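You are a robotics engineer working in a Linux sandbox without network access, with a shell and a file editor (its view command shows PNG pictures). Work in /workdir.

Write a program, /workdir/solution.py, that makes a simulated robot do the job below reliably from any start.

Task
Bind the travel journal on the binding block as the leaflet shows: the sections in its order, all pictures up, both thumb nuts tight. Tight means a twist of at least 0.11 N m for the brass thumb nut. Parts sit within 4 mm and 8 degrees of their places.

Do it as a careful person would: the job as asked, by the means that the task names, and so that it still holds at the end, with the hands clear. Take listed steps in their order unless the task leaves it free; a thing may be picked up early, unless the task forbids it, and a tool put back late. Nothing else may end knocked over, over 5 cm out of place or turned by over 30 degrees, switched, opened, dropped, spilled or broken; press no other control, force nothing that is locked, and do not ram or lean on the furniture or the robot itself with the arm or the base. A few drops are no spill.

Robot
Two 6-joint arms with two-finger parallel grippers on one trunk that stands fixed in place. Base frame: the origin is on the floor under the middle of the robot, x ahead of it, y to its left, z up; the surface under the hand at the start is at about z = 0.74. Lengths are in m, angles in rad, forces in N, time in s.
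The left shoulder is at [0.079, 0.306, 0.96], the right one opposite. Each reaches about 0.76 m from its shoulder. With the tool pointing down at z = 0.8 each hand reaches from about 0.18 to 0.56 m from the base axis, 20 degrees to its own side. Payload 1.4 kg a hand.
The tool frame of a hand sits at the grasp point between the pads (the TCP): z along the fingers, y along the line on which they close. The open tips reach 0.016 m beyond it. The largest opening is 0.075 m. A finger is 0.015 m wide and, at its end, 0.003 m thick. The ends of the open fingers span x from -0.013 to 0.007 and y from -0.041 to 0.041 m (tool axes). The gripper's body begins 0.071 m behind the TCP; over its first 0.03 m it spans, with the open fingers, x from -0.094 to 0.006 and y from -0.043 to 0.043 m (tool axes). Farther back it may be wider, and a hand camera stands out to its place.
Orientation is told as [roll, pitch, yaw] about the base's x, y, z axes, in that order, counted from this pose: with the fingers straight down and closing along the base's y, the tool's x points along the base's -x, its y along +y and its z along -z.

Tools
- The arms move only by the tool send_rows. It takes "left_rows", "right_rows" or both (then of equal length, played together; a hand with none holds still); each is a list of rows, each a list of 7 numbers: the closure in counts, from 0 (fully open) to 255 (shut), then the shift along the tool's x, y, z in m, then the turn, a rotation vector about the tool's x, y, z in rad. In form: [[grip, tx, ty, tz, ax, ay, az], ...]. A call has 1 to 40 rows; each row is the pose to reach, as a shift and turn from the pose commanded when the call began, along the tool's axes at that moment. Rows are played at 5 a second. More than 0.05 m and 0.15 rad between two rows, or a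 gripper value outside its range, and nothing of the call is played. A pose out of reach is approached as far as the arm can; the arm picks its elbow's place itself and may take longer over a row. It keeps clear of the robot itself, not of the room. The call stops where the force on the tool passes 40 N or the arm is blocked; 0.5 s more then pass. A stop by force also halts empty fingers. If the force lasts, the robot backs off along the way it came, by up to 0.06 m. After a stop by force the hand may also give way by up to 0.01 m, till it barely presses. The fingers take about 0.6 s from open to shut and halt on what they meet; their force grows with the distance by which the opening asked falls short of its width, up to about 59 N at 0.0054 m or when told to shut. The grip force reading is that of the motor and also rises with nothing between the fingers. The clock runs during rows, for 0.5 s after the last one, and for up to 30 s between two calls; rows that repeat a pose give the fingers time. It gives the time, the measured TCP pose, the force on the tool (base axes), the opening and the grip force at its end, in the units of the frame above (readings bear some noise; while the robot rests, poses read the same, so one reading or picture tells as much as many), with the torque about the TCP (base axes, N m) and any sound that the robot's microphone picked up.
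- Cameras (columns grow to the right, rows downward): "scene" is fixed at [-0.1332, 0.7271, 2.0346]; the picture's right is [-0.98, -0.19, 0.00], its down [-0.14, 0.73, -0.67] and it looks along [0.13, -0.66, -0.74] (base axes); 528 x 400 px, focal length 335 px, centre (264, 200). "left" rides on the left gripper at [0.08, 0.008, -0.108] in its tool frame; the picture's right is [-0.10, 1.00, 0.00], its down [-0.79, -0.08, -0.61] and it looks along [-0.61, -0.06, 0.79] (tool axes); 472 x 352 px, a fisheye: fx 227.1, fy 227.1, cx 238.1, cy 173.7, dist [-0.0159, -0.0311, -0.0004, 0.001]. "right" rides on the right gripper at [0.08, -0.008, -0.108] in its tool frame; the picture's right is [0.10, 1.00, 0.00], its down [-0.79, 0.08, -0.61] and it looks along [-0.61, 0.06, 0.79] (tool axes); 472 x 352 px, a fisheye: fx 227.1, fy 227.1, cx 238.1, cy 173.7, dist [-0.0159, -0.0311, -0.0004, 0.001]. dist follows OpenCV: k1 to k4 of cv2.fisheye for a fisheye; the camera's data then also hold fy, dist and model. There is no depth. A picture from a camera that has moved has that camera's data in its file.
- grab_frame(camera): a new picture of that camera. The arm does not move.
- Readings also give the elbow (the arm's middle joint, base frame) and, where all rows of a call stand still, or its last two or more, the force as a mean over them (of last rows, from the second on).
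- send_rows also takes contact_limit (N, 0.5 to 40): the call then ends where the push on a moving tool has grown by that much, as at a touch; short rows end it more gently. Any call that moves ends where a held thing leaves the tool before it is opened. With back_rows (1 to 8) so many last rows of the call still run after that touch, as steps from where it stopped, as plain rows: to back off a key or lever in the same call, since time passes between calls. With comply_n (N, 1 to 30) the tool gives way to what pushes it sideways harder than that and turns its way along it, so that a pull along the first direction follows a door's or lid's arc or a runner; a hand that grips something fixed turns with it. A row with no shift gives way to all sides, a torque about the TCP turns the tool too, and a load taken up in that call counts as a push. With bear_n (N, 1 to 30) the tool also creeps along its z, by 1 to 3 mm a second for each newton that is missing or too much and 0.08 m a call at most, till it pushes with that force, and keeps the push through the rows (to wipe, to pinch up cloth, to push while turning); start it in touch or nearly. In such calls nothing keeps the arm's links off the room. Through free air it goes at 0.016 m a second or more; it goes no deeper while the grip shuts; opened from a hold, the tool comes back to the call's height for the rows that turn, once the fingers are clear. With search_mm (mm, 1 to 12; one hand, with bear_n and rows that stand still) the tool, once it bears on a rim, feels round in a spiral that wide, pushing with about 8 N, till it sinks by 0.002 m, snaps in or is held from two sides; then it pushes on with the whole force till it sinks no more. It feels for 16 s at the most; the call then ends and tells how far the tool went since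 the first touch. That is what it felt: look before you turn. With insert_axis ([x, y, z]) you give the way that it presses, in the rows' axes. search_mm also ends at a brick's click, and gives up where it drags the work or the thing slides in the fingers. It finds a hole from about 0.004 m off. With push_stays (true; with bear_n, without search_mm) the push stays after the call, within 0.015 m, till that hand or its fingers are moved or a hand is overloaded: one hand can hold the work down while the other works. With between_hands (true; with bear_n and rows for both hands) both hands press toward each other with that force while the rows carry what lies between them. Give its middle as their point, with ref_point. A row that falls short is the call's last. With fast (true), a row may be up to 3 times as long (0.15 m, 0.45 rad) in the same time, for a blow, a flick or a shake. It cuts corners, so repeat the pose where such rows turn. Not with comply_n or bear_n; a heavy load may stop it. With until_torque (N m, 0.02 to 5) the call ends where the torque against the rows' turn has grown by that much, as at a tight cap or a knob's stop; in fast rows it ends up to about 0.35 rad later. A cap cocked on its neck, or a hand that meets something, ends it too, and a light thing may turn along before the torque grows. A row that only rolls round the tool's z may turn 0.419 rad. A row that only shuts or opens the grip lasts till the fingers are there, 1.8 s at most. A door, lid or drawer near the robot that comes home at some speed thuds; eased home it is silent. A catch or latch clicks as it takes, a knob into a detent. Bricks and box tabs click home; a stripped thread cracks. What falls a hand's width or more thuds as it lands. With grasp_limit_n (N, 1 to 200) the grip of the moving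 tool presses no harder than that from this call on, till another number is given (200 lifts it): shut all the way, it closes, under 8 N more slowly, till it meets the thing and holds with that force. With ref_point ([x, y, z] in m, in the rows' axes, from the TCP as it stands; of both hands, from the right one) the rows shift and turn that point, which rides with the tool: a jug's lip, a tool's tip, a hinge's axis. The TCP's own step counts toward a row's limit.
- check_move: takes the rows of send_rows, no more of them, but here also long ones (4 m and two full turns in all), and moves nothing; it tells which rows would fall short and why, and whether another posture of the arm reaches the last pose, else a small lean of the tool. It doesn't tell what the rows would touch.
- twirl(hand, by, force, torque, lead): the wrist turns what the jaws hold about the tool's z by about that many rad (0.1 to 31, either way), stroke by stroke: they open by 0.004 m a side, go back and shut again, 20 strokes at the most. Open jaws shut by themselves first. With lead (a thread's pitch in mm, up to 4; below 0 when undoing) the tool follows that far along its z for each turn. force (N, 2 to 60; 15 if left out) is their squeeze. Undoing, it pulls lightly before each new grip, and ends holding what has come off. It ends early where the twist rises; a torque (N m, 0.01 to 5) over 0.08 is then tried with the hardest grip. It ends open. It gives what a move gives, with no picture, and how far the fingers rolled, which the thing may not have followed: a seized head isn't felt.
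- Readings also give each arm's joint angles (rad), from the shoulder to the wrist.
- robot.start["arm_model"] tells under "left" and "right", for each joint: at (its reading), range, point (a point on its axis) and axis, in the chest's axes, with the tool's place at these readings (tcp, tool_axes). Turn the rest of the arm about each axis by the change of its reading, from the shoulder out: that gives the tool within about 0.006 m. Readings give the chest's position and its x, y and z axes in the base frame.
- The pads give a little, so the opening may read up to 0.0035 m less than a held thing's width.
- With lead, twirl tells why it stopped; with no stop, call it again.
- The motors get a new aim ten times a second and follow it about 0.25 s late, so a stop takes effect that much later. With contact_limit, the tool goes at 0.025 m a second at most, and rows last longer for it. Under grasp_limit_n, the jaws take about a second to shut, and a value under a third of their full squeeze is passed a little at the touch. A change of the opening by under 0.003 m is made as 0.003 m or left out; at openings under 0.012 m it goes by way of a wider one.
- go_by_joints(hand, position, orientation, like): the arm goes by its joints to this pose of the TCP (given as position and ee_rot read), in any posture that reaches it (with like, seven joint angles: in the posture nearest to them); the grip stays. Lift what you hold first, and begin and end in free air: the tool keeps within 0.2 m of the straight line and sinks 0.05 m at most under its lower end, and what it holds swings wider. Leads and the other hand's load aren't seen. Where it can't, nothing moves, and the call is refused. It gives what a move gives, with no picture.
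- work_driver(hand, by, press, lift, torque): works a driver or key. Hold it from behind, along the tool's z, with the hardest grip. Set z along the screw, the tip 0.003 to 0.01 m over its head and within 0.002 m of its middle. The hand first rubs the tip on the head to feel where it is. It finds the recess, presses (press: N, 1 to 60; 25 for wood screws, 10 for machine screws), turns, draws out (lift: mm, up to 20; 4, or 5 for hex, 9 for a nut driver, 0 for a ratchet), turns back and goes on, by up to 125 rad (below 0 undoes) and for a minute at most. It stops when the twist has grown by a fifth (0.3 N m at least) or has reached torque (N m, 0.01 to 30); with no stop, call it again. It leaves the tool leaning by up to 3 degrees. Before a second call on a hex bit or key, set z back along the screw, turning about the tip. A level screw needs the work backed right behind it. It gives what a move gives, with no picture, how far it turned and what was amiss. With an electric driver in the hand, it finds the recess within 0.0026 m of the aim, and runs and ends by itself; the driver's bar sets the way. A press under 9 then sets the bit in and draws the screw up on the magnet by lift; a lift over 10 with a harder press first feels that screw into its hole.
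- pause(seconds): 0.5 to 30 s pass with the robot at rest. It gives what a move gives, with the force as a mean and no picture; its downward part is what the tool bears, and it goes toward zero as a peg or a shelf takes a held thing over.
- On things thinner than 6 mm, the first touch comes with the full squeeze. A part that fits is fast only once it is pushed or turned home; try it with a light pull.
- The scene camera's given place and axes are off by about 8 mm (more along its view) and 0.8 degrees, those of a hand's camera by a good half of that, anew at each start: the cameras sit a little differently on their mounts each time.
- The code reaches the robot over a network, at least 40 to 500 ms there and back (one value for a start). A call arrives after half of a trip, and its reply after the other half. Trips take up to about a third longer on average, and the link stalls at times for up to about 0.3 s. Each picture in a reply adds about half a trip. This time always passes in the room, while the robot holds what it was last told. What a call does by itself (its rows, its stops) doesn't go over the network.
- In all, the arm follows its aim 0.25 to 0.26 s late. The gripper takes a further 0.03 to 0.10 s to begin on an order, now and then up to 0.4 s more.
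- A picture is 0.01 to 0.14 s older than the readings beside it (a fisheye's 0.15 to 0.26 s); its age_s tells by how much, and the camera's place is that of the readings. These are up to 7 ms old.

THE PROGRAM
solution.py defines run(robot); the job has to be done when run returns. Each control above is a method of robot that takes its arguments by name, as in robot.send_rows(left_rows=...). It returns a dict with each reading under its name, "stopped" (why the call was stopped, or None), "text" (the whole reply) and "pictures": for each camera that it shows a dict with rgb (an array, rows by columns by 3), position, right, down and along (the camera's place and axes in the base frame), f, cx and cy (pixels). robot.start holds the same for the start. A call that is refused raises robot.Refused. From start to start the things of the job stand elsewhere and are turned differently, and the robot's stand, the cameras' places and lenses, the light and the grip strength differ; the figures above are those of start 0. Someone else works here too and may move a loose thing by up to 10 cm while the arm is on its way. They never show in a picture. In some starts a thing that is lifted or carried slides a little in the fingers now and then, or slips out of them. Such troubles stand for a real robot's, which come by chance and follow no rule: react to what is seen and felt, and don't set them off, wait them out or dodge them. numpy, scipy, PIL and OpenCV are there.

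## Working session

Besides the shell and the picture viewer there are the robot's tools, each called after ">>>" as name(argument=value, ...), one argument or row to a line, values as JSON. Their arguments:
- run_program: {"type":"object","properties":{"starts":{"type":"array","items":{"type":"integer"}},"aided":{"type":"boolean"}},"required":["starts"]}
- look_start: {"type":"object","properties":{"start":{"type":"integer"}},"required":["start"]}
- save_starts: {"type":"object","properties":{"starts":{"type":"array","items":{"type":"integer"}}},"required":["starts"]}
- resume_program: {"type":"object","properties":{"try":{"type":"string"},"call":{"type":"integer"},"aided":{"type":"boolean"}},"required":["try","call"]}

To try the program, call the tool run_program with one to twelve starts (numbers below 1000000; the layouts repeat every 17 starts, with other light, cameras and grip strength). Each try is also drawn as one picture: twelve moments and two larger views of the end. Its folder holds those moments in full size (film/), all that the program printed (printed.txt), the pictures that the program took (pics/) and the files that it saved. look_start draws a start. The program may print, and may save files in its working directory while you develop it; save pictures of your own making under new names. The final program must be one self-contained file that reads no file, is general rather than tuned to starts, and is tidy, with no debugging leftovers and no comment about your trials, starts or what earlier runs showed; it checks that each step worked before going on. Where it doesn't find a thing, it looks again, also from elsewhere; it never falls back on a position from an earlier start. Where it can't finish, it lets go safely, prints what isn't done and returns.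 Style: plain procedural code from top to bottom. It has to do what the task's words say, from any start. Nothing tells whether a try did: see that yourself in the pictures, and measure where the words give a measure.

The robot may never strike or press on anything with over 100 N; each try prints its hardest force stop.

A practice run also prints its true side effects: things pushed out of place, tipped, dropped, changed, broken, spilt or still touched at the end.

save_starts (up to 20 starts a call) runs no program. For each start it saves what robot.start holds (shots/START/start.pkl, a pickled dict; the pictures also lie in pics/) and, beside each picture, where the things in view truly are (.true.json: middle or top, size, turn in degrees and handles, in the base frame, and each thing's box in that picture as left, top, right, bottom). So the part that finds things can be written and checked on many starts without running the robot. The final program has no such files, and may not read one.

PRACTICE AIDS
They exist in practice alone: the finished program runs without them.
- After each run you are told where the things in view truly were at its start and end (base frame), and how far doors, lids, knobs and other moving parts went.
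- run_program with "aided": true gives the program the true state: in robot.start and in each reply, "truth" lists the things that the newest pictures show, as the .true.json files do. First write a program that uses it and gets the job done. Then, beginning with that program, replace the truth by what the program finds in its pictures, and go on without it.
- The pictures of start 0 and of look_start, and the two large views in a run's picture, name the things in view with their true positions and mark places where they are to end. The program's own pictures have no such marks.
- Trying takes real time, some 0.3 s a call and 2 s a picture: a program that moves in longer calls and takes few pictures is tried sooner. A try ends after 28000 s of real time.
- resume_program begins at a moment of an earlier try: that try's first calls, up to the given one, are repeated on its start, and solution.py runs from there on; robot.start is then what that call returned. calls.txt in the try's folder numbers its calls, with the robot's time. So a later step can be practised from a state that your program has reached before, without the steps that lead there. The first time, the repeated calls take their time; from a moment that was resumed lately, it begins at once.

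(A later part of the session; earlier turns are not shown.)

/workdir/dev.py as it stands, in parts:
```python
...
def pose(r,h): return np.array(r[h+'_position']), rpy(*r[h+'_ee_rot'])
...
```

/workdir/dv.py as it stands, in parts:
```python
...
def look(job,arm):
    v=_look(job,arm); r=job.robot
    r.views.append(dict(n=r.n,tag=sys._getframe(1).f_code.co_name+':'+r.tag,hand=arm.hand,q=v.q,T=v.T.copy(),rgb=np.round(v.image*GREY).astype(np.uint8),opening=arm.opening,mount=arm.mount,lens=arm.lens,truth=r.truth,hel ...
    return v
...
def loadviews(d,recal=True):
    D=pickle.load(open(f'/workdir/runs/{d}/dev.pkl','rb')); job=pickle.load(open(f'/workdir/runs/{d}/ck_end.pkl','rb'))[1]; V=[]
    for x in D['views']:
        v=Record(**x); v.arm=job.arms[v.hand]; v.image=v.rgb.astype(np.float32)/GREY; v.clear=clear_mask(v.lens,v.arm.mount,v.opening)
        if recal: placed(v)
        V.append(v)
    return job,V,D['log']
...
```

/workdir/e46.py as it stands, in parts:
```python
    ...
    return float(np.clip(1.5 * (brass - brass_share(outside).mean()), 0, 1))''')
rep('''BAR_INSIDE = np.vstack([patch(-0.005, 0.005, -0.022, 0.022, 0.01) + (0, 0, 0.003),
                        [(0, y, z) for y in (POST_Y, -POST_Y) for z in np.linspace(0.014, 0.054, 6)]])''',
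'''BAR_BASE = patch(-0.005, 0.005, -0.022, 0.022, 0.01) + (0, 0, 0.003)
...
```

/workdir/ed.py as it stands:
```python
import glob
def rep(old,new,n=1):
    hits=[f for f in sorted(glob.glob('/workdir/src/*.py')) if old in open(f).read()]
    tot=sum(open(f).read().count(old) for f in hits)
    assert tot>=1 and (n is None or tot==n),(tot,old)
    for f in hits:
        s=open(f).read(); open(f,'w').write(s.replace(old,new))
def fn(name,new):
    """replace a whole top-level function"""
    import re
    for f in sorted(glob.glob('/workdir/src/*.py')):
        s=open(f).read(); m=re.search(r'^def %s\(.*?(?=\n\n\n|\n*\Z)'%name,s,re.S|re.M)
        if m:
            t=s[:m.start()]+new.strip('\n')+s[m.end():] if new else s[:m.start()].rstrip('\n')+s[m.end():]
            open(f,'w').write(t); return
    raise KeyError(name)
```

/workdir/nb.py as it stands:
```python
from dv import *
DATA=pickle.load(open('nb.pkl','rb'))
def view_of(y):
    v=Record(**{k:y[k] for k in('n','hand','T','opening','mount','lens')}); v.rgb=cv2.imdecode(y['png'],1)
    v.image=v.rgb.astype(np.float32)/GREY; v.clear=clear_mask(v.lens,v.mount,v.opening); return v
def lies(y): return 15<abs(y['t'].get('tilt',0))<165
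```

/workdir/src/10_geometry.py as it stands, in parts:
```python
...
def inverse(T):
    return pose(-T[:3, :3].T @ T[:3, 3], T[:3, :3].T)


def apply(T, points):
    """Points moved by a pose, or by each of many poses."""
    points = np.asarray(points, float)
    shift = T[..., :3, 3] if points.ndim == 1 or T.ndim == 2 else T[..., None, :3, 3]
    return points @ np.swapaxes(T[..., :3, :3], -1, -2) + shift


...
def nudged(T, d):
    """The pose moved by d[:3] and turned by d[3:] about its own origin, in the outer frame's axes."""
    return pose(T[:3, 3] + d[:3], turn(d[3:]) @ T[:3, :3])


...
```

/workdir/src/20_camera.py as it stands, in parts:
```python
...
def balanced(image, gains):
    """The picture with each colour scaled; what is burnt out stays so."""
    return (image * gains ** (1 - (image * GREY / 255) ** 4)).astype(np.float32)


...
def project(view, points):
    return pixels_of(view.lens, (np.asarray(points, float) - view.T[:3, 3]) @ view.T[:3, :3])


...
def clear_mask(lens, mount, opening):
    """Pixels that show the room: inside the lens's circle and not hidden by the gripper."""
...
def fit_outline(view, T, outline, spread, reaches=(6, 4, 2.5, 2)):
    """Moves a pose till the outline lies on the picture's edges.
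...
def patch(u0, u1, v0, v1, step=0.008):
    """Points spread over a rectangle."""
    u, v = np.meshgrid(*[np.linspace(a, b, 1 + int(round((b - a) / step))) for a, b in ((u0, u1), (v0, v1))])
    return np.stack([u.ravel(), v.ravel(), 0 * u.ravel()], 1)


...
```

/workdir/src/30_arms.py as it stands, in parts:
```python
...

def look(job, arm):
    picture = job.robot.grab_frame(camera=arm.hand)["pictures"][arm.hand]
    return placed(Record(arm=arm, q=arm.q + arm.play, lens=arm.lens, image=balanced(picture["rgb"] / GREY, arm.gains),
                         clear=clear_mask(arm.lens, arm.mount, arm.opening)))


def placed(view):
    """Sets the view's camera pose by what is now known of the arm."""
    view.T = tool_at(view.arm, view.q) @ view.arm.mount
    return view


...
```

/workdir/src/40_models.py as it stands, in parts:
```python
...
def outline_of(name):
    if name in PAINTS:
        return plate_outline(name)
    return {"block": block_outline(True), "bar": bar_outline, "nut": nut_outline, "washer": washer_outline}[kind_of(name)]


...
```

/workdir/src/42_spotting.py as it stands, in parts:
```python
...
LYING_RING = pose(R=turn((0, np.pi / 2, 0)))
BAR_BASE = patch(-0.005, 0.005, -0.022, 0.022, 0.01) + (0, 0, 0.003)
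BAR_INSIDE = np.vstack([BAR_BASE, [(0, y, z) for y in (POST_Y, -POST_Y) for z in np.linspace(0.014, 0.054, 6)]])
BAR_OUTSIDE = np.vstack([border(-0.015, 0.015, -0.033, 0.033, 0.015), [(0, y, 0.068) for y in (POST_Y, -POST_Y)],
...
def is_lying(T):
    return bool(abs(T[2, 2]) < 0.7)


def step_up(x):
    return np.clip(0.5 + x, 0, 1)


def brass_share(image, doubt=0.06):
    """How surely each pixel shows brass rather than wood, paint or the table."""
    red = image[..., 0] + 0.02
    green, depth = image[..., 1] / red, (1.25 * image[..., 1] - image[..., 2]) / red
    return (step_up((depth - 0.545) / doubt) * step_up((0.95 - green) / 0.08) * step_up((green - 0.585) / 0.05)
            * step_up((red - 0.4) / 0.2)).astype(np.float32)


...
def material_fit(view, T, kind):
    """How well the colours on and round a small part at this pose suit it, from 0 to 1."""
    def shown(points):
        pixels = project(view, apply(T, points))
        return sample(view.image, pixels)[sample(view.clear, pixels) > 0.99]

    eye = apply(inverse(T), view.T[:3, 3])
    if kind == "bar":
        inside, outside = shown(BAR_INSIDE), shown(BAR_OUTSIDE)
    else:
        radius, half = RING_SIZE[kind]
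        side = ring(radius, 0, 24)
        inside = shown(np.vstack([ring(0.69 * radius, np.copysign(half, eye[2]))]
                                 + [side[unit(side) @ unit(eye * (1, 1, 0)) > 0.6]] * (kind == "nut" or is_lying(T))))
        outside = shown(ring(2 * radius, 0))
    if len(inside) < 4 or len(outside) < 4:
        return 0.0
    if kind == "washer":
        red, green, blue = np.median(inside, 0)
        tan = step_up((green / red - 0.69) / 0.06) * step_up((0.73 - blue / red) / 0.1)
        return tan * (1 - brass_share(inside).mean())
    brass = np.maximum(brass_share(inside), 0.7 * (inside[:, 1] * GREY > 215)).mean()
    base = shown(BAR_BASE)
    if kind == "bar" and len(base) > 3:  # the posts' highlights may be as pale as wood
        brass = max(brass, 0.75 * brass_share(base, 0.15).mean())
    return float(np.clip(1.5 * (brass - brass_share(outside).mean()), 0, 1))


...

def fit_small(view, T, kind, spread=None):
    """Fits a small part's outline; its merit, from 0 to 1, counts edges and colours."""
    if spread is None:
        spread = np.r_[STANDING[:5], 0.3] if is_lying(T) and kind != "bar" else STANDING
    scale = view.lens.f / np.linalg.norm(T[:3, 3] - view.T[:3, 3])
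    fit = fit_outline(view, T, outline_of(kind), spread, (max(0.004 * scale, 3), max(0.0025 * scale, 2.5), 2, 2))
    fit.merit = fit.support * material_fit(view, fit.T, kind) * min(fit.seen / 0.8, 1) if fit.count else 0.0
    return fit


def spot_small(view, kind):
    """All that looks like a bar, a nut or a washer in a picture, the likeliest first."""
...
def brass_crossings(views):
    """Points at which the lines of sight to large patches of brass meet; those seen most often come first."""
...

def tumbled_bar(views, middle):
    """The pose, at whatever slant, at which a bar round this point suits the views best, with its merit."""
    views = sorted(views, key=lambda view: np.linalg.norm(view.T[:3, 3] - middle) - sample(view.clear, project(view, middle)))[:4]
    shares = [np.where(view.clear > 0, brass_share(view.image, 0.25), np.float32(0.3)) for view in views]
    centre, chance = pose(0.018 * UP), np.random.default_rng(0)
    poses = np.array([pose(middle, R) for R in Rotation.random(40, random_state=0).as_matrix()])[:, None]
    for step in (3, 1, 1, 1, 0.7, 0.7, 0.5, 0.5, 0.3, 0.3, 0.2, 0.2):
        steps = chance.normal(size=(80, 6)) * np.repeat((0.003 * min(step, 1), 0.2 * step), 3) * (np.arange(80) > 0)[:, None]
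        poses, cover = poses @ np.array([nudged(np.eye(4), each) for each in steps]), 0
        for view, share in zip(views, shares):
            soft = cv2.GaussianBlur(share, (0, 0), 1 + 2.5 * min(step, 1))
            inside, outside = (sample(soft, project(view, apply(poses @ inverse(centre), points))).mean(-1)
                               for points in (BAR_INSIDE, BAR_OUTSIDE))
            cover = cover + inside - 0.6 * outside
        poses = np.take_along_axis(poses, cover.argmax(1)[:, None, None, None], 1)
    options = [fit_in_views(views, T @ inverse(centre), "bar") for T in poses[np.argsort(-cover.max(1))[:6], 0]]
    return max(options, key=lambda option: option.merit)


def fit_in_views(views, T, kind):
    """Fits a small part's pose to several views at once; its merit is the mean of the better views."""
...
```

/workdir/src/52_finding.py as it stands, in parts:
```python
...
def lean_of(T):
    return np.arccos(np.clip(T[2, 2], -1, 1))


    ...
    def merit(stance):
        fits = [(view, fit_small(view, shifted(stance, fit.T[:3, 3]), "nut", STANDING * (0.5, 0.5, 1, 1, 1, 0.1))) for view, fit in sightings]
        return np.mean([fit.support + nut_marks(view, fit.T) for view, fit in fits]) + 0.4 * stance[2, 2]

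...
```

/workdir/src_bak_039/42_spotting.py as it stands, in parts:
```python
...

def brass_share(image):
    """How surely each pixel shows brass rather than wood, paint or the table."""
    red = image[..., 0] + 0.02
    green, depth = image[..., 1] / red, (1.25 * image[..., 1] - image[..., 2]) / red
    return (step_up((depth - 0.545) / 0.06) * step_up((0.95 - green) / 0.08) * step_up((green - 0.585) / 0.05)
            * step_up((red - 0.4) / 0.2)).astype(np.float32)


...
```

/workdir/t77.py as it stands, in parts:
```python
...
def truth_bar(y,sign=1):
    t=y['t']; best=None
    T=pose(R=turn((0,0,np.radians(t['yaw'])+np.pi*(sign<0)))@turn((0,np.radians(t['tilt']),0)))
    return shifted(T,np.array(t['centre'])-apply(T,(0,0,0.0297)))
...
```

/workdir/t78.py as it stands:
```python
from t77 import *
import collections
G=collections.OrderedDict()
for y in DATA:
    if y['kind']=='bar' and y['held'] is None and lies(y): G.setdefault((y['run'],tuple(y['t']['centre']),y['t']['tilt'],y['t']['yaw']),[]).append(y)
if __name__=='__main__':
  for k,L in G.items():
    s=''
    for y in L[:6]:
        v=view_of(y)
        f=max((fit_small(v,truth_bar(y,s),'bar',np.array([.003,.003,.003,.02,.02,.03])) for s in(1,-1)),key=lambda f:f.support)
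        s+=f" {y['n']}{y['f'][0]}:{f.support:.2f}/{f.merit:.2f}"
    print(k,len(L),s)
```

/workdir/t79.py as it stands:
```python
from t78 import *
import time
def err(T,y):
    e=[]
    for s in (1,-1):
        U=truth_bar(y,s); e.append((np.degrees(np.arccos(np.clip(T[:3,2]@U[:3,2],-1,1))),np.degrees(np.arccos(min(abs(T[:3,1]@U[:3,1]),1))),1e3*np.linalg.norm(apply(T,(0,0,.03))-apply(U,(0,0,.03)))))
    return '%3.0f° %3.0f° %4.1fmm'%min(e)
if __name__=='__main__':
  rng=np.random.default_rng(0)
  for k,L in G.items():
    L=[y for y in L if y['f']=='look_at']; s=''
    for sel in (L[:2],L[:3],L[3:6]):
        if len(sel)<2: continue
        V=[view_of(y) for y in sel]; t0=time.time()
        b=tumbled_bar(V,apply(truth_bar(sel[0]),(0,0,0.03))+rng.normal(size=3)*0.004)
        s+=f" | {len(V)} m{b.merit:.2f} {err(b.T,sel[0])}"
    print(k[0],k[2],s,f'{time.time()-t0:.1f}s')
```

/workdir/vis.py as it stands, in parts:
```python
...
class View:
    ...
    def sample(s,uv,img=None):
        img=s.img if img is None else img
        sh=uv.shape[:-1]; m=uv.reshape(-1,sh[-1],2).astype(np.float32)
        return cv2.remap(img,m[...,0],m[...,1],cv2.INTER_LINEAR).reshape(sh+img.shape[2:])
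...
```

View /workdir/v/a.png

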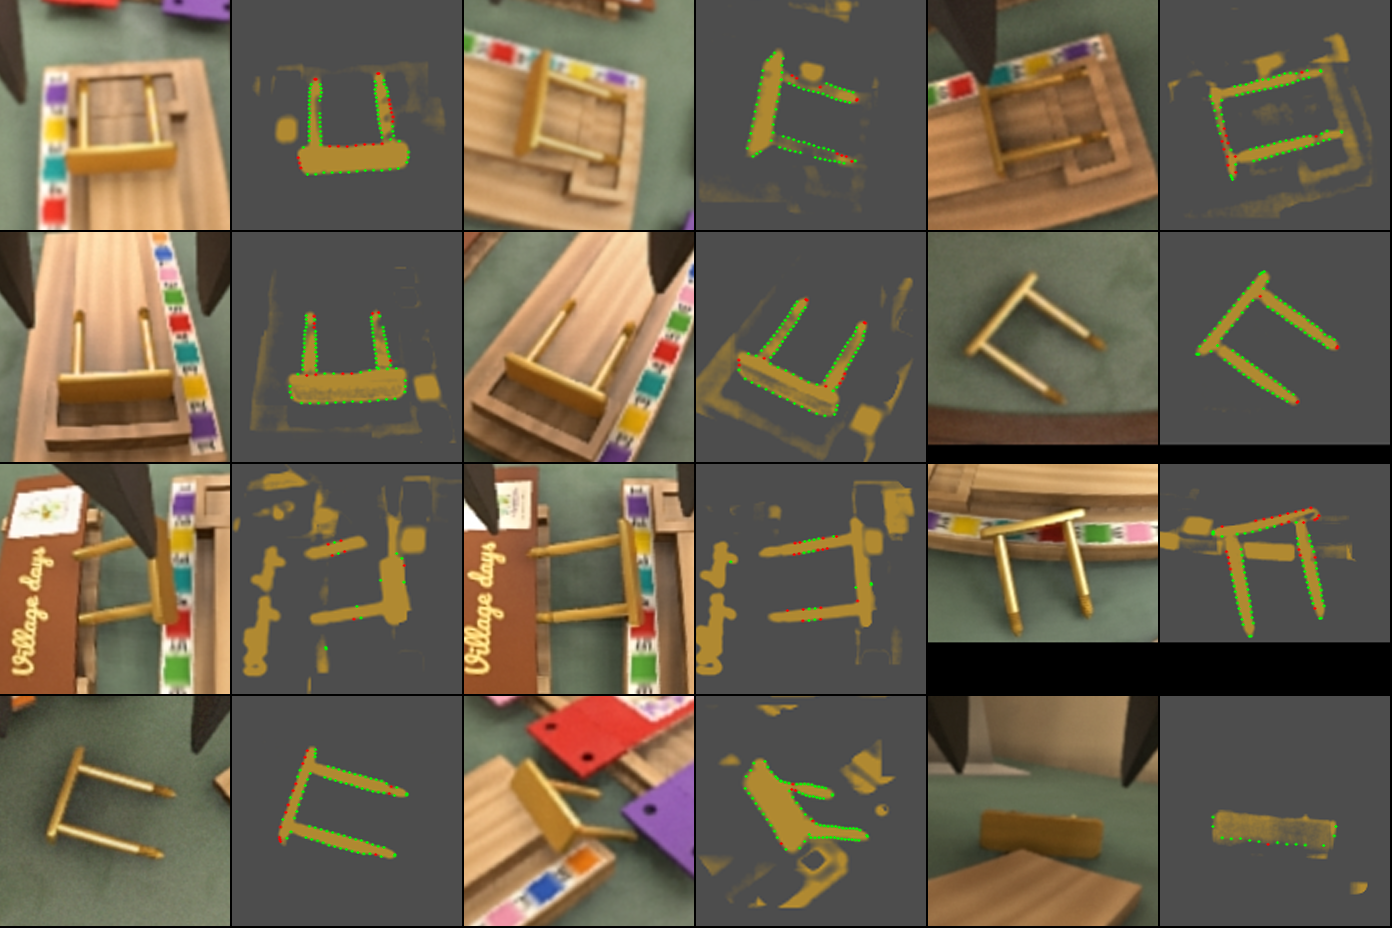

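```bash
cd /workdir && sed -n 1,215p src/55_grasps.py
```

```text
# ---------------------------------------------------------------- choosing a grasp

PAD_POINT = np.array([-0.001, 0, 0.0105])
GRIP_FORCE = {"plate": 25, "bar": 45, "washer": 15, "nut": 15}


def grasp(point, yaw, tilt, roll, width, cost=0.0, lowest=None, spare=0.013):
    """A tool pose in an upright frame with the pads' ends round a point; the higher fingertip may be set to a height."""
    R = hand_turn(yaw, tilt, roll)
    T = pose(point - R @ PAD_POINT, R)
    if lowest is not None:
        tips = [apply(T, [(0.005, y, TIP_DEPTH), (-0.0058, y, TIP_DEPTH)])[:, 2].min() for y in (width / 2, -width / 2)]
        T = shifted(T, UP * (lowest - max(tips)))
    return Record(T=T, point=np.array(point, float), width=width, gap=min(width + spare, FULL_OPENING), cost=cost, tilt=tilt)


def plate_grasps(name):
    """Grasps across the plate's width, by its long edges; the shallow ones are for a plate on a flat top."""
    grasps = []
    for yaw in (0, np.pi):
        for u in (-0.073, -0.033, -0.018, 0, 0.018, 0.033, 0.073):
            for tilt in np.radians((-33, -24, -12, 0, 12, 24, 33, 39)):
                cost = abs(u + 0.015) * 8 + 0.6 * abs(tilt) + (0.7 if yaw else 0) + (abs(u) > 0.05)
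                grasps.append(grasp((u, 0, 0), yaw, tilt, 0, 2 * PLATE_HALF[1], cost + 3 + 3 * abs(tilt), 0.0005 - thickness(name)))
                for roll in np.radians((0, -3, 3, -6, 6, -9, 9, -12, 12)):
                    lowest = -thickness(name) - 0.002 - 0.002 * abs(np.sin(tilt)) + 0.01 * abs(roll)
                    grasps.append(grasp((u, 0, 0), yaw, tilt, roll, 2 * PLATE_HALF[1], cost + 9 * abs(roll), lowest))
    return grasps


def bar_grasps():
    """Grasps across both posts of the standing bar, or by one of them."""
    tilts = np.radians(np.arange(-32, 57, 8))
    both = [grasp((0, 0, 0.04), yaw, tilt, roll, 2 * (POST_Y + POST_RADIUS), abs(tilt - 0.15) + 9 * abs(roll), spare=0.018)
            for yaw in (0, np.pi) for tilt in tilts for roll in (0, -0.08, 0.08)]
    return both + [grasp((0, y, 0.04), yaw, tilt, 0, 2 * POST_RADIUS, 2 + abs(tilt), spare=0.016)
                   for y in (POST_Y, -POST_Y) for yaw in np.arange(12) * np.pi / 6 for tilt in tilts]


def ring_grasps(radius, lowest):
    """Grasps across a standing nut or washer."""
    return [grasp((0, 0, 0), yaw, tilt, roll, 2 * radius, 1.5 * abs(tilt) + 9 * abs(roll), lowest)
            for yaw in np.arange(24) * np.pi / 12 for tilt in np.radians((-20, -10, 0, 10, 20, 30, 37, 43, 48))
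            for roll in ((0, -0.15, 0.15) if tilt > 0.6 else (0,))]


def lying_grasps(name, T):
    """Grasps along the level y axis of a small part that lies on its side; round one post or a ring, they may roll far."""
    slight, rolls = (0, -0.07, 0.07), np.radians((0, -10, 10, -20, 20, -30, 30))
    if name == "bar":
        holds = [((0, 0, 0.028), 2 * (POST_Y + POST_RADIUS), 0, slight), ((0, 0, BAR_THICKNESS / 2), 2 * BAR_HALF[1], 0.3, slight)]
        holds += [((0, y, 0.028), 2 * POST_RADIUS, 2, rolls) for y in (POST_Y, -POST_Y)]
    else:
        holds = [((0, 0, 0), 2 * RING_SIZE[kind_of(name)][0], 0, rolls[:5])]
    grasps = []
    for point, width, cost, rolls in holds:
        on_posts = point[2] > BAR_THICKNESS
        for side, tilt, roll in product((np.pi / 2, -np.pi / 2), np.radians(np.arange(-35, 51, 5)), rolls):
            g = grasp(apply(T, point), np.arctan2(T[1, 1], T[0, 1]) + side, tilt, roll, width, cost + 4 * abs(roll))
            fingers = hand_points(g.gap)[:2 * len(FINGER_HULL)]
            lowest = apply(T, point)[2] - (0.0048 if name == "bar" else 0.0065)
            g.T, g.point = inverse(T) @ shifted(g.T, UP * (lowest - apply(g.T, fingers)[:, 2].min())), np.array(point, float)
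            at_base = (np.abs(apply(g.T, fingers)[:, ::2] - (0, BAR_THICKNESS / 2)) < (BAR_HALF[0] + 0.004, 0.007)).all(1).any()
            if apply(inverse(g.T), point)[2] < TIP_DEPTH - 0.002 and not (on_posts and at_base):
                grasps.append(g)
    return grasps


def grasps_for(name, T):
    kind = kind_of(name)
    if kind == "plate":
        return plate_grasps(name)
    if is_lying(T):
        return lying_grasps(name, T)
    if kind == "washer":
        on_peg = abs(T[2, 3] - PEG_Z - WASHER_HEIGHT / 2) < 0.001
        return ring_grasps(WASHER_RADIUS, -0.0038 if on_peg else 0.001 - WASHER_HEIGHT / 2)
    return bar_grasps() if kind == "bar" else ring_grasps(NUT_RADIUS, -0.0045)


def strain(arm, poses, rise, gap=FULL_OPENING):
    """What it costs the arm to be at these poses and a little above them; infinite where it cannot."""
    joints, room = room_at(arm, np.array([shifted(poses, UP * z) for z in (0, rise)]), gap)
    room, bend = room.min(0), joints[..., 2].min(0) - JOINT_LOW[2]
    across = np.maximum(-SIDE[arm.hand] * joints[0, ..., 0] - 0.85, 0)
    grounded = (poses[..., 2, :3] @ BODY_CORNERS.T).min(-1) + poses[..., 2, 3] < TABLE_Z + 0.008
    return np.where((room < 0) | grounded, np.inf, 0.6 * np.exp(-np.abs(bend) / 0.25) + 0.5 * np.exp(-np.abs(room) / 0.1) + 12 * across)


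def doubts(job, name, T, grasps):
    """What speaks against each grasp: that it failed before, or that the hand comes low over unknown things."""
    poses = T @ np.array([g.T for g in grasps])
    costs = np.zeros(len(grasps))
    for failed in job.failed_grasps:
        near = np.linalg.norm(poses[:, :3, 3] - failed[:3, 3], axis=1) < 0.012
        costs += 1.5 * near * (np.abs(poses[:, :3, 1] @ failed[:3, 1]) > 0.85) * (poses[:, :3, 2] @ failed[:3, 2] > 0.97)
    if name not in PAINTS and T[2, 3] < table_height(T, kind_of(name)) + 0.003:
        points = apply(poses, hand_points(grasps[0].gap))
        local, corners = apply(inverse(T), points), corners_of(name)
        own = ((local > corners.min(0) - 0.003) & (local < corners.max(0) + 0.003)).all(-1)
        costs += np.minimum(0.1 * ((points[..., 2] < TABLE_Z + 0.021) & ~own & ~is_bare(job, points)).sum(1), 1.5)
    return costs


def arrival_costs(arm, grasps, goals, rise):
    """What it costs the arm to be at each goal with each grasp."""
    poses = np.array([goal.T for goal in goals]) @ np.array([[g.T] for g in grasps])
    slants = np.array([[max(abs(g.tilt) - 0.3, 0)] for g in grasps]) * [goal.slant_cost for goal in goals]
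    return strain(arm, poses, rise) + slants + [goal.cost for goal in goals]


def plan_move(job, name, T, grasps, goals, rise, arms=None):
    """The cheapest arm, grasp and goal that take a thing from pose T (None if it is held) to one of the goals, or None."""
    if not goals or not grasps:
        return None
    arms = arms or list(job.arms.values())
    holds = np.array([g.T for g in grasps])
    own_costs = np.array([g.cost for g in grasps]) + (0 if T is None else doubts(job, name, T, grasps))
    costs = np.full((len(arms), len(grasps), len(goals)), np.inf)
    for k, arm in enumerate(arms):
        first = own_costs + (0 if T is None else strain(arm, T @ holds, 0.015))
        able = np.flatnonzero(np.isfinite(first))
        if len(able):
            costs[k, able] = first[able, None] + arrival_costs(arm, [grasps[i] for i in able], goals, rise)
    boxes, fitting, tests = obstacles(job, [name]), {}, 0
    first_boxes = obstacles(job) if name == "bar" else boxes
    for index in np.argsort(costs, axis=None)[:np.isfinite(costs).sum()]:
        k, i, j = np.unravel_index(index, costs.shape)
        if i not in fitting:
            fitting[i] = T is None or hand_fits(first_boxes, T @ holds[i], grasps[i].gap)
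        tests += fitting[i]
        if fitting[i] and hand_fits(boxes, goals[j].T @ holds[i], grasps[i].gap):
            return Record(arm=arms[k], grasp=grasps[i], goal=goals[j], cost=costs[k, i, j])
        if tests > 3000:
            break
    return None


def cost_of(plan):
    return plan.cost if plan else np.inf


def goal_at(T, cost=0.0, slant_cost=0.0, floor=None):
    """A pose to bring a thing to; floor is the height of what it is put down on, if it is a stop on the way."""
    return Record(T=T, cost=cost, slant_cost=slant_cost, floor=floor)


def outline_points(name):
    return np.vstack([border(low[0], high[0], low[1], high[1], 0.008) + (0, 0, z)
                      for low, high in boxes_of(name) for z in np.linspace(low[2], high[2], 2 + int((high[2] - low[2]) / 0.01))])


def off_centre(point):
    """How far a point is from where both arms reach best."""
    return np.hypot(point[0] - 0.35, point[1])


def places_at(name, T, points, costs):
    """Goals at which a small part is put down on these points. One that lies may be stood down leaning, or laid anew."""
    leans, goals = [(0, 0)], []
    if is_lying(T):
        leans = [(lean + flip, 3 * abs(lean)) for lean in (0, -0.15, 0.15, -0.3, 0.3) for flip in ((0,) if name == "bar" else (0, np.pi))]
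        leans += [(side * lean_of(LYING_BAR if name == "bar" else LYING_RING), 2) for side in (1, -1)]
    for (lean, extra), yaw in product(leans, np.arange(24) * np.pi / 12):
        stance = pose(R=turn((0, 0, yaw)) @ turn((0, lean, 0)))
        foot = np.r_[BAR_CENTRE * (name == "bar") * stance[:2, 2], apply(stance, corners_of(name))[:, 2].min() - 0.005]
        goals += [goal_at(shifted(stance, point - foot), cost + extra, name == "bar" and not is_lying(T), point[2])
                  for point, cost in zip(points, costs)]
    return goals


def spare_places(job, name, T):
    """Goals where a thing can be put down to be taken anew; those between the arms come first."""
    boxes = obstacles(job, [name], rests=False)
    empty = [rest for rest in job.rests.values() if clearance(boxes, apply(rest, patch(-0.085, 0.085, -0.028, 0.028, 0.014) + 0.002 * UP)).min() > 0.005]
    if name in PAINTS:
        return [goal_at(rest @ flat_pose(0, 0, thickness(name) + 0.001, yaw), floor=REST_Z) for rest in empty for yaw in (0, np.pi)]
    size = 0.05 if name == "bar" else 0.03
    room = cv2.distanceTransform(np.pad(job.bare > 0, 1).astype(np.uint8), cv2.DIST_L2, 5)[1:-1, 1:-1] * TABLE_CELL
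    points = TABLE_POINTS[::4, ::4][(room > size)[::4, ::4]]
    points = list(points[clearance(obstacles(job, [name]), points) > size]) + [rest[:3, 3] + (TRAY_Z - REST_Z) * UP for rest in empty]
    chosen = []
    for point in sorted(points, key=off_centre)[:600]:
        if point[0] > 0.24 and len(chosen) < 14 and all(np.linalg.norm(point - other) > 0.05 for other in chosen):
            chosen.append(point)
    return places_at(name, T, chosen, [off_centre(point) for point in chosen])


def upright(T):
    """The pose that a thing takes when it is stood down from this one."""
    return levelled(T @ pose(R=turn((0, np.pi * (T[2, 2] < 0), 0))), T[2, 3])


def add_onward_costs(job, name, stops, goals, rise, most):
    """Adds to each stop, all standing or all lying, what it will cost to go on from there to one of the goals."""
    if not stops:
        return
    starts = np.array([stop.T @ flat_pose(0, 0, 0, np.pi * (stop.T[2, 0] > 0)) if is_lying(stop.T) else upright(stop.T) for stop in stops])
    places, index = np.unique(np.round(starts[:, :2].reshape(-1, 8), 2), axis=0, return_index=True, return_inverse=True)[1:]
    grasps, onward = grasps_for(name, starts[0]), np.full(len(places), most)
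    holds = np.array([g.T for g in grasps])
    for arm in job.arms.values():
        ends = [g.cost for g in grasps] + arrival_costs(arm, grasps, goals, rise).min(1)
        best = np.argsort(ends)[:60]
        onward = np.minimum(onward, (ends[best] + strain(arm, starts[places, None] @ holds[best], 0.015)).min(1))
    for stop, cost in zip(stops, onward[index.ravel()]):
        stop.cost += 1.3 + cost


def stops_for(job, name, stops, goals, rise):
    """The places to stop at, each with what it will cost to go on from there; what lies has to be stood down first."""
    standing, lying = ([stop for stop in stops if is_lying(stop.T) == lies] for lies in (False, True))
    add_onward_costs(job, name, standing, goals, rise, 7.0)
```

```bash
cd /workdir && cat > e49.py <<'E'
from ed import *
fn('gilded','''def gilding(image):
    """The picture as plain brass on grey. Near brass, what is yellower than its surroundings counts too: highlights and dark faces."""
    image, round_about = cv2.GaussianBlur(image, (0, 0), 0.6), np.ones((25, 25), np.uint8)
    red, brass = cv2.blur(image[..., 0], (7, 7)) + 0.1, cv2.blur(brass_share(image), (3, 3))
    ridge = cv2.morphologyEx(image[..., 1] - image[..., 2], cv2.MORPH_TOPHAT, round_about)
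    level = np.maximum(0.095 * red, 0.45 * cv2.dilate(ridge, np.ones((7, 7), np.uint8)))
    green = image[..., 1] / (image[..., 0] + 0.02)
    share = step_up(ridge / level - 1) * step_up((1 - green) / 0.08) * step_up((green - 0.56) / 0.05)
    share *= cv2.dilate(step_up(4 * brass - 2), round_about, iterations=2)
    return (0.7 + share[..., None] * (0.9, 0.55, -0.25)).astype(np.float32)


def gilded(view):
    return Record(**{**vars(view), "image": view.gilding})
''')
fn('look','''def look(job, arm):
    image = balanced(job.robot.grab_frame(camera=arm.hand)["pictures"][arm.hand]["rgb"] / GREY, arm.gains)
    return placed(Record(arm=arm, q=arm.q + arm.play, lens=arm.lens, image=image, gilding=gilding(image),
                         clear=clear_mask(arm.lens, arm.mount, arm.opening)))
''')
fn('fit_small','''def fit_small(view, T, kind, spread=None):
    """Fits a small part's outline; its merit, from 0 to 1, counts edges and colours."""
    if spread is None:
        spread = np.r_[STANDING[:5], 0.3] if is_lying(T) and kind != "bar" else STANDING
    scale, fits = view.lens.f / np.linalg.norm(T[:3, 3] - view.T[:3, 3]), []
    for shown in [view] + [gilded(view)] * (kind == "bar" and bool(lean_of(T) > 0.25)):
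        fit = fit_outline(shown, T, outline_of(kind), spread, (max(0.004 * scale, 3), max(0.0025 * scale, 2.5), 2, 2))
        fit.merit = fit.support * material_fit(shown, fit.T, kind) * min(fit.seen / 0.8, 1) if fit.count else 0.0
        fits.append(fit)
    return max(fits, key=lambda fit: fit.merit)
''')
rep('''    base = shown(BAR_BASE)
    if kind == "bar" and len(base) > 3:  # the posts' highlights may be as pale as wood
        brass = max(brass, 0.75 * brass_share(base, 0.15).mean())
''','')
rep('''BAR_BASE = patch(-0.005, 0.005, -0.022, 0.022, 0.01) + (0, 0, 0.003)
BAR_INSIDE = np.vstack([BAR_BASE, [(0, y, z) for y in (POST_Y, -POST_Y) for z in np.linspace(0.014, 0.054, 6)]])''',
'''BAR_INSIDE = np.vstack([patch(-0.005, 0.005, -0.022, 0.022, 0.01) + (0, 0, 0.003),
                        [(0, y, z) for y in (POST_Y, -POST_Y) for z in np.linspace(0.014, 0.054, 6)]])''')
rep('def brass_share(image, doubt=0.06):','def brass_share(image):')
rep('(depth - 0.545) / doubt','(depth - 0.545) / 0.06')
rep('brass_share(view.image, 0.25), np.float32(0.3))','brass_share(view.gilding), np.float32(0.3))')
E
python e49.py && python - <<'E'
import re
for f,old,new in (('dv.py',"v.image=v.rgb.astype(np.float32)/GREY; v.clear=clear_mask(v.lens,v.arm.mount,v.opening)","v.image=v.rgb.astype(np.float32)/GREY; v.gilding=gilding(v.image) if 'bar' in v.tag or v.n<260 else None; v.clear=clear_mask(v.lens,v.arm.mount,v.opening)"),('nb.py',"v.clear=clear_mask","v.gilding=gilding(v.image); v.clear=clear_mask")):
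    s=open(f).read(); assert old in s; open(f,'w').write(s.replace(old,new))
E
grep -n "Record(arm=arm, q\|image=" src/*.py | head; head -12 dv.py; python t79.py
```

```text
src/20_camera.py:257:    own = Record(image=view.image, lens=view.lens, T=np.eye(4), clear=np.ones(view.image.shape[:2], np.float32))
src/20_camera.py:292:    return Record(image=sample(view.image, pixels), clear=clear.astype(np.float32), points=points, cell=cell)
src/30_arms.py:239:    return placed(Record(arm=arm, q=arm.q + arm.play, lens=arm.lens, image=image, gilding=gilding(image),
import glob,pickle,sys
for f in sorted(glob.glob('/workdir/src/*.py')): exec(compile(open(f).read(),f,'exec'))
np.set_printoptions(linewidth=220,suppress=True,precision=2)
def nominal(h):
    R=Rotation.from_rotvec([-0.4967,-0.5476,1.6012] if h=='left' else [-0.5334,-0.4838,1.4155]).as_matrix()
    return pose((0.08,0.008*SIDE[h],-0.108),R)
def oldviews(d):
    log=pickle.load(open(f'/workdir/runs/{d}/log.pkl','rb')); last=log[0][2]; V=[]; prev={h:None for h in HANDS}; cmd={}
    for n,k,r in log:
        if r and 'left_position' in r: last=r
        if n=='cmd': cmd[k['h']]=pose(k['p'],k['R'])
        if n=='grab_frame':
033_start4 97  | 2 m0.84   2°   2°  5.3mm | 3 m0.81   2°   2°  4.8mm | 3 m0.81   2°   2°  5.5mm 1.4s
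034_start0 117  | 2 m0.71   5°   4°  2.4mm | 3 m0.74   4°   4°  6.3mm | 3 m0.83   4°   3°  2.5mm 1.4s
034_start11 97  | 2 m0.91   2°   1°  3.2mm | 3 m0.84   0°   0°  4.1mm 1.4s
034_start11 110  | 2 m0.90  39°  37°  0.9mm | 3 m0.87  39°  37°  0.5mm 1.5s
034_start3 97  | 2 m0.93   2°   2°  3.3mm | 3 m0.94   2°   2°  3.3mm | 3 m0.76   2°   2°  1.8mm 1.4s
034_start4 97  | 2 m0.81   3°   2°  4.4mm | 2 m0.83   3°   2°  2.9mm 0.9s
034_start4 97  | 2 m0.84   2°   2°  3.3mm | 2 m0.83   2°   2°  4.9mm 1.0s
034_start4 97  | 2 m0.91   2°   2°  4.2mm | 3 m0.82   3°   3°  5.8mm 1.4s
034_start4 97  | 2 m0.91   2°   1°  4.0mm | 2 m0.91   2°   1°  4.1mm 1.0s
034_start4 131  | 2 m0.83   1°   1°  2.8mm | 3 m0.81   1°   1°  2.9mm | 3 m0.83   1°   1°  3.1mm 1.5s
035_start55 97  | 2 m0.83   3°   2°  3.5mm | 2 m0.84   3°   2°  2.9mm 1.0s
035_start55 97  | 2 m0.81   1°   4°  3.7mm | 2 m0.78   8°   4°  1.3mm 1.0s
038_start72 97  | 2 m0.84   3°   2°  3.2mm | 2 m0.84   6°   4°  7.5mm 0.9s
038_start72 97  | 2 m0.98   1°   1° 10.3mm | 2 m0.98   1°   1° 10.0mm 1.0s
039_start100 92  | 2 m0.88   3°   3°  0.7mm | 3 m0.85   4°   4°  2.1mm | 3 m0.79   4°   3°  2.5mm 1.5s
039_start89 97  | 2 m0.86   3°   2°  2.1mm | 2 m0.84   3°   2°  2.4mm 1.0s
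039_start89 97  | 2 m0.82   0°   5°  3.1mm | 2 m0.77   8°   4°  1.4mm 1.0s
039_start96 117  | 2 m0.89   4°   1°  0.8mm | 3 m0.87   3°   2°  1.4mm | 2 m0.87   3°   2°  1.1mm 1.0s
039_start96 99  | 2 m0.75   3°   1°  3.2mm | 3 m0.77   2°   2°  3.9mm | 3 m0.62   2°   2°  2.7mm 1.4s
```

```bash
cd /workdir && cat > t83.py <<'E'
from t79 import *
for k,L in G.items():
    L=[y for y in L if y['f']=='look_at']
    for sel in (L[:3],L[3:6],L[6:10]):
        if len(sel)<2: continue
        V=[view_of(y) for y in sel]; mid=apply(truth_bar(sel[0]),(0,0,0.018)); s=''
        for W in (V,[gilded(v) for v in V]):
            P=sorted(brass_crossings(W),key=lambda p:np.linalg.norm(p-mid))[:1]
            if P:
                b=tumbled_bar(V,P[0]); s+=f" | d{1e3*np.linalg.norm(P[0]-mid):3.0f} m{b.merit:.2f} {err(b.T,sel[0])}"
            else: s+=' | none                       '
        print(k[0],k[2],len(V),s)
E
python t83.py
```

```text
033_start4 97 3  | d  6 m0.82   2°   2°  4.6mm | d  6 m0.82   2°   2°  4.5mm
033_start4 97 3  | d  8 m0.82   2°   2°  5.1mm | d  8 m0.82   2°   2°  5.6mm
033_start4 97 4  | d  8 m0.82   2°   2°  4.3mm | d  8 m0.83   2°   2°  4.3mm
034_start0 117 3  | d 32 m0.23  63°  84° 23.8mm | d 41 m0.21  32°  14° 23.7mm
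034_start0 117 3  | d 21 m0.33  55°  87° 18.6mm | d 57 m0.38  93°  19° 51.3mm
034_start0 117 4  | d 24 m0.79   4°   3°  1.3mm | d 26 m0.79   4°   3°  1.3mm
034_start11 97 3  | d 23 m0.84   0°   1°  3.9mm | d 19 m0.84   0°   0°  4.0mm
034_start11 110 3  | d 17 m0.87  39°  37°  0.6mm | d 11 m0.87  39°  37°  0.6mm
034_start3 97 3  | d 41 m0.93   1°   2°  3.9mm | d 23 m0.94   2°   2°  3.2mm
034_start3 97 3  | d 28 m0.77   2°   1°  2.0mm | d 24 m0.77   2°   2°  1.8mm
034_start3 97 3  | d 26 m0.87   2°   1°  3.1mm | d 22 m0.87   2°   1°  3.4mm
034_start4 97 2  | d  6 m0.83   3°   2°  1.8mm | d  6 m0.83   3°   2°  1.8mm
034_start4 97 2  | d  8 m0.84   2°   2°  3.3mm | d  8 m0.84   2°   2°  3.9mm
034_start4 97 3  | d 10 m0.82   3°   3°  5.8mm | d  8 m0.82   3°   3°  5.8mm
034_start4 97 2  | d144 m0.44  78°  63° 151.3mm | d  8 m0.91   2°   1°  4.1mm
034_start4 131 3  | d 26 m0.81   1°   1°  2.9mm | d 22 m0.82   1°   1°  3.0mm
034_start4 131 3  | d 26 m0.42  76°  78° 14.9mm | d 22 m0.82   2°   1°  2.7mm
034_start4 131 2  | d 23 m0.84   1°   1°  2.1mm | d 21 m0.84   1°   1°  2.1mm
035_start55 97 2  | d  8 m0.84   3°   2°  2.3mm | d  8 m0.83   3°   2°  3.0mm
035_start55 97 2  | d 73 m0.31  74°  71° 58.3mm | d 24 m0.44   8°  67° 24.5mm
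038_start72 97 2  | d  8 m0.83   3°   2°  3.5mm | d  8 m0.83   3°   2°  3.4mm
038_start72 97 2  | d  9 m0.98   1°   1° 10.0mm | d 10 m0.98   1°   1° 10.3mm
039_start100 92 3  | d 34 m0.29  48°  27° 22.7mm | d 36 m0.48  82°  25° 17.0mm
039_start100 92 3  | d 29 m0.79   4°   4°  5.0mm | d 36 m0.70   7°   4°  5.5mm
039_start100 92 4  | d 39 m0.92   2°   3°  2.5mm | d 29 m0.92   2°   2°  2.0mm
039_start89 97 2  | d  8 m0.72  37°  24° 23.0mm | d  8 m0.68  30°  21° 21.3mm
039_start89 97 2  | d 77 m0.26  93°  82° 78.6mm | d 23 m0.41  12°  66° 18.3mm
039_start96 117 3  | d  5 m0.87   3°   2°  1.5mm | d  7 m0.87   3°   2°  1.5mm
039_start96 117 2  | d  4 m0.87   3°   2°  1.1mm | d  6 m0.87   3°   2°  1.1mm
039_start96 99 3  | d 13 m0.42  91°  20° 24.1mm | d 15 m0.75   3°   1°  3.0mm
039_start96 99 3  | d 41 m0.34  86°  20° 25.9mm | d235 m0.45  60°  81° 230.7mm
```

```bash
cd /workdir && cat > e50.py <<'E'
from ed import *
fn('tumbled_bar','''def tumbled_bar(views, middle):
    """The pose, at whatever slant, at which a bar round this point suits the views best, with its merit."""
    views = sorted(views, key=lambda view: np.linalg.norm(view.T[:3, 3] - middle) - sample(view.clear, project(view, middle)))[:4]
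    shares = [np.where(view.clear > 0, brass_share(view.gilding), np.float32(0.3)) for view in views]
    centre, chance = pose(0.018 * UP), np.random.default_rng(0)
    poses = np.array([pose(middle, R) for R in Rotation.random(600, random_state=0).as_matrix()])
    for shift, swing, kept in ((18, 0, 300), (8, 20, 120), (4, 20, 60), (3, 20, 40), (2, 12, 30), (2, 12, 20), (1, 6, 12), (1, 4, 6)):
        steps = chance.normal(size=(100, 6)) * np.repeat((shift / 1000, swing / 100), 3) * (np.arange(100) > 0)[:, None]
        poses, cover = poses[:, None] @ np.array([nudged(np.eye(4), step) for step in steps]), 0
        for view, share in zip(views, shares):
            soft = cv2.GaussianBlur(share, (0, 0), 1.2 + 0.6 * min(shift, 6))
            inside, outside = (sample(soft, project(view, apply(poses @ inverse(centre), points))).mean(-1)
                               for points in (BAR_INSIDE, BAR_OUTSIDE))
            cover = cover + inside - 0.6 * outside
        best = np.argsort(-cover.max(1))[:kept]
        poses = poses[best, cover.argmax(1)[best]]
    return max((fit_in_views(views, T @ inverse(centre), "bar") for T in poses), key=lambda option: option.merit)
''')
E
python e50.py && time python t83.py
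```

```text
033_start4 97 3  | d  6 m0.50  52°  19° 30.3mm | d  6 m0.52  53°  19° 30.4mm
033_start4 97 3  | d  8 m0.58  55°  26° 28.0mm | d  8 m0.55  53°  26° 28.4mm
033_start4 97 4  | d  8 m0.57  57°  24° 28.6mm | d  8 m0.55  57°  24° 29.4mm
034_start0 117 3  | d 32 m0.70   5°   4°  2.0mm | d 41 m0.71   5°   4°  2.0mm
034_start0 117 3  | d 21 m0.84   4°   4°  3.8mm | d 57 m0.37  91°   4° 66.8mm
034_start0 117 4  | d 24 m0.79   4°   3°  1.3mm | d 26 m0.79   4°   3°  1.4mm
034_start11 97 3  | d 23 m0.86   1°   1°  3.7mm | d 19 m0.84   0°   1°  3.9mm
034_start11 110 3  | d 17 m0.87  39°  37°  0.6mm | d 11 m0.87  39°  37°  0.6mm
034_start3 97 3  | d 41 m0.94   2°   2°  3.3mm | d 23 m0.94   2°   2°  3.3mm
034_start3 97 3  | d 28 m0.77   2°   2°  1.8mm | d 24 m0.77   2°   1°  2.0mm
034_start3 97 3  | d 26 m0.87   2°   1°  3.3mm | d 22 m0.87   2°   1°  3.0mm
034_start4 97 2  | d  6 m0.77  21°  15° 18.2mm | d  6 m0.83   3°   2°  2.8mm
034_start4 97 2  | d  8 m0.83   7°   6° 10.9mm | d  8 m0.83   7°   6° 10.2mm
034_start4 97 3  | d 10 m0.82   3°   3°  5.9mm | d  8 m0.82   3°   3°  5.9mm
034_start4 97 2  | d144 m0.51  76°  60° 137.1mm | d  8 m0.91   3°   1°  3.9mm
034_start4 131 3  | d 26 m0.81   1°   1°  2.9mm | d 22 m0.82   1°   1°  3.0mm
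034_start4 131 3  | d 26 m0.83   2°   1°  2.7mm | d 22 m0.83   2°   2°  2.5mm
034_start4 131 2  | d 23 m0.84   1°   1°  2.1mm | d 21 m0.84   1°   2°  2.1mm
035_start55 97 2  | d  8 m0.84   3°   2°  2.9mm | d  8 m0.83   3°   2°  3.0mm
035_start55 97 2  | d 73 m0.45  72°  18° 41.3mm | d 24 m0.78   8°   4°  1.4mm
038_start72 97 2  | d  8 m0.78  12°   9° 13.7mm | d  8 m0.78  13°   9° 14.1mm
038_start72 97 2  | d  9 m0.98   1°   1° 11.0mm | d 10 m0.98   1°   1° 10.0mm
039_start100 92 3  | d 34 m0.85   4°   4°  1.5mm | d 36 m0.84   4°   4°  1.9mm
039_start100 92 3  | d 29 m0.79   3°   4°  3.9mm | d 36 m0.80   3°   4°  3.6mm
039_start100 92 4  | d 39 m0.92   2°   2°  2.2mm | d 29 m0.92   2°   2°  1.9mm
039_start89 97 2  | d  8 m0.42  67°  35° 32.0mm | d  8 m0.40  61°  26° 32.3mm
039_start89 97 2  | d 77 m0.39  16°  78° 18.4mm | d 23 m0.77   8°   3°  1.3mm
039_start96 117 3  | d  5 m0.87   3°   2°  1.4mm | d  7 m0.87   3°   2°  1.5mm
039_start96 117 2  | d  4 m0.87   3°   2°  1.1mm | d  6 m0.87   3°   2°  1.1mm
039_start96 99 3  | d 13 m0.76   3°   2°  3.5mm | d 15 m0.77   2°   2°  3.9mm
039_start96 99 3  | d 41 m0.36  45°  13° 18.1mm | d235 m0.54  65°  80° 229.5mm
real	2m19.801s
user	2m10.842s
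sys	0m9.458s
```

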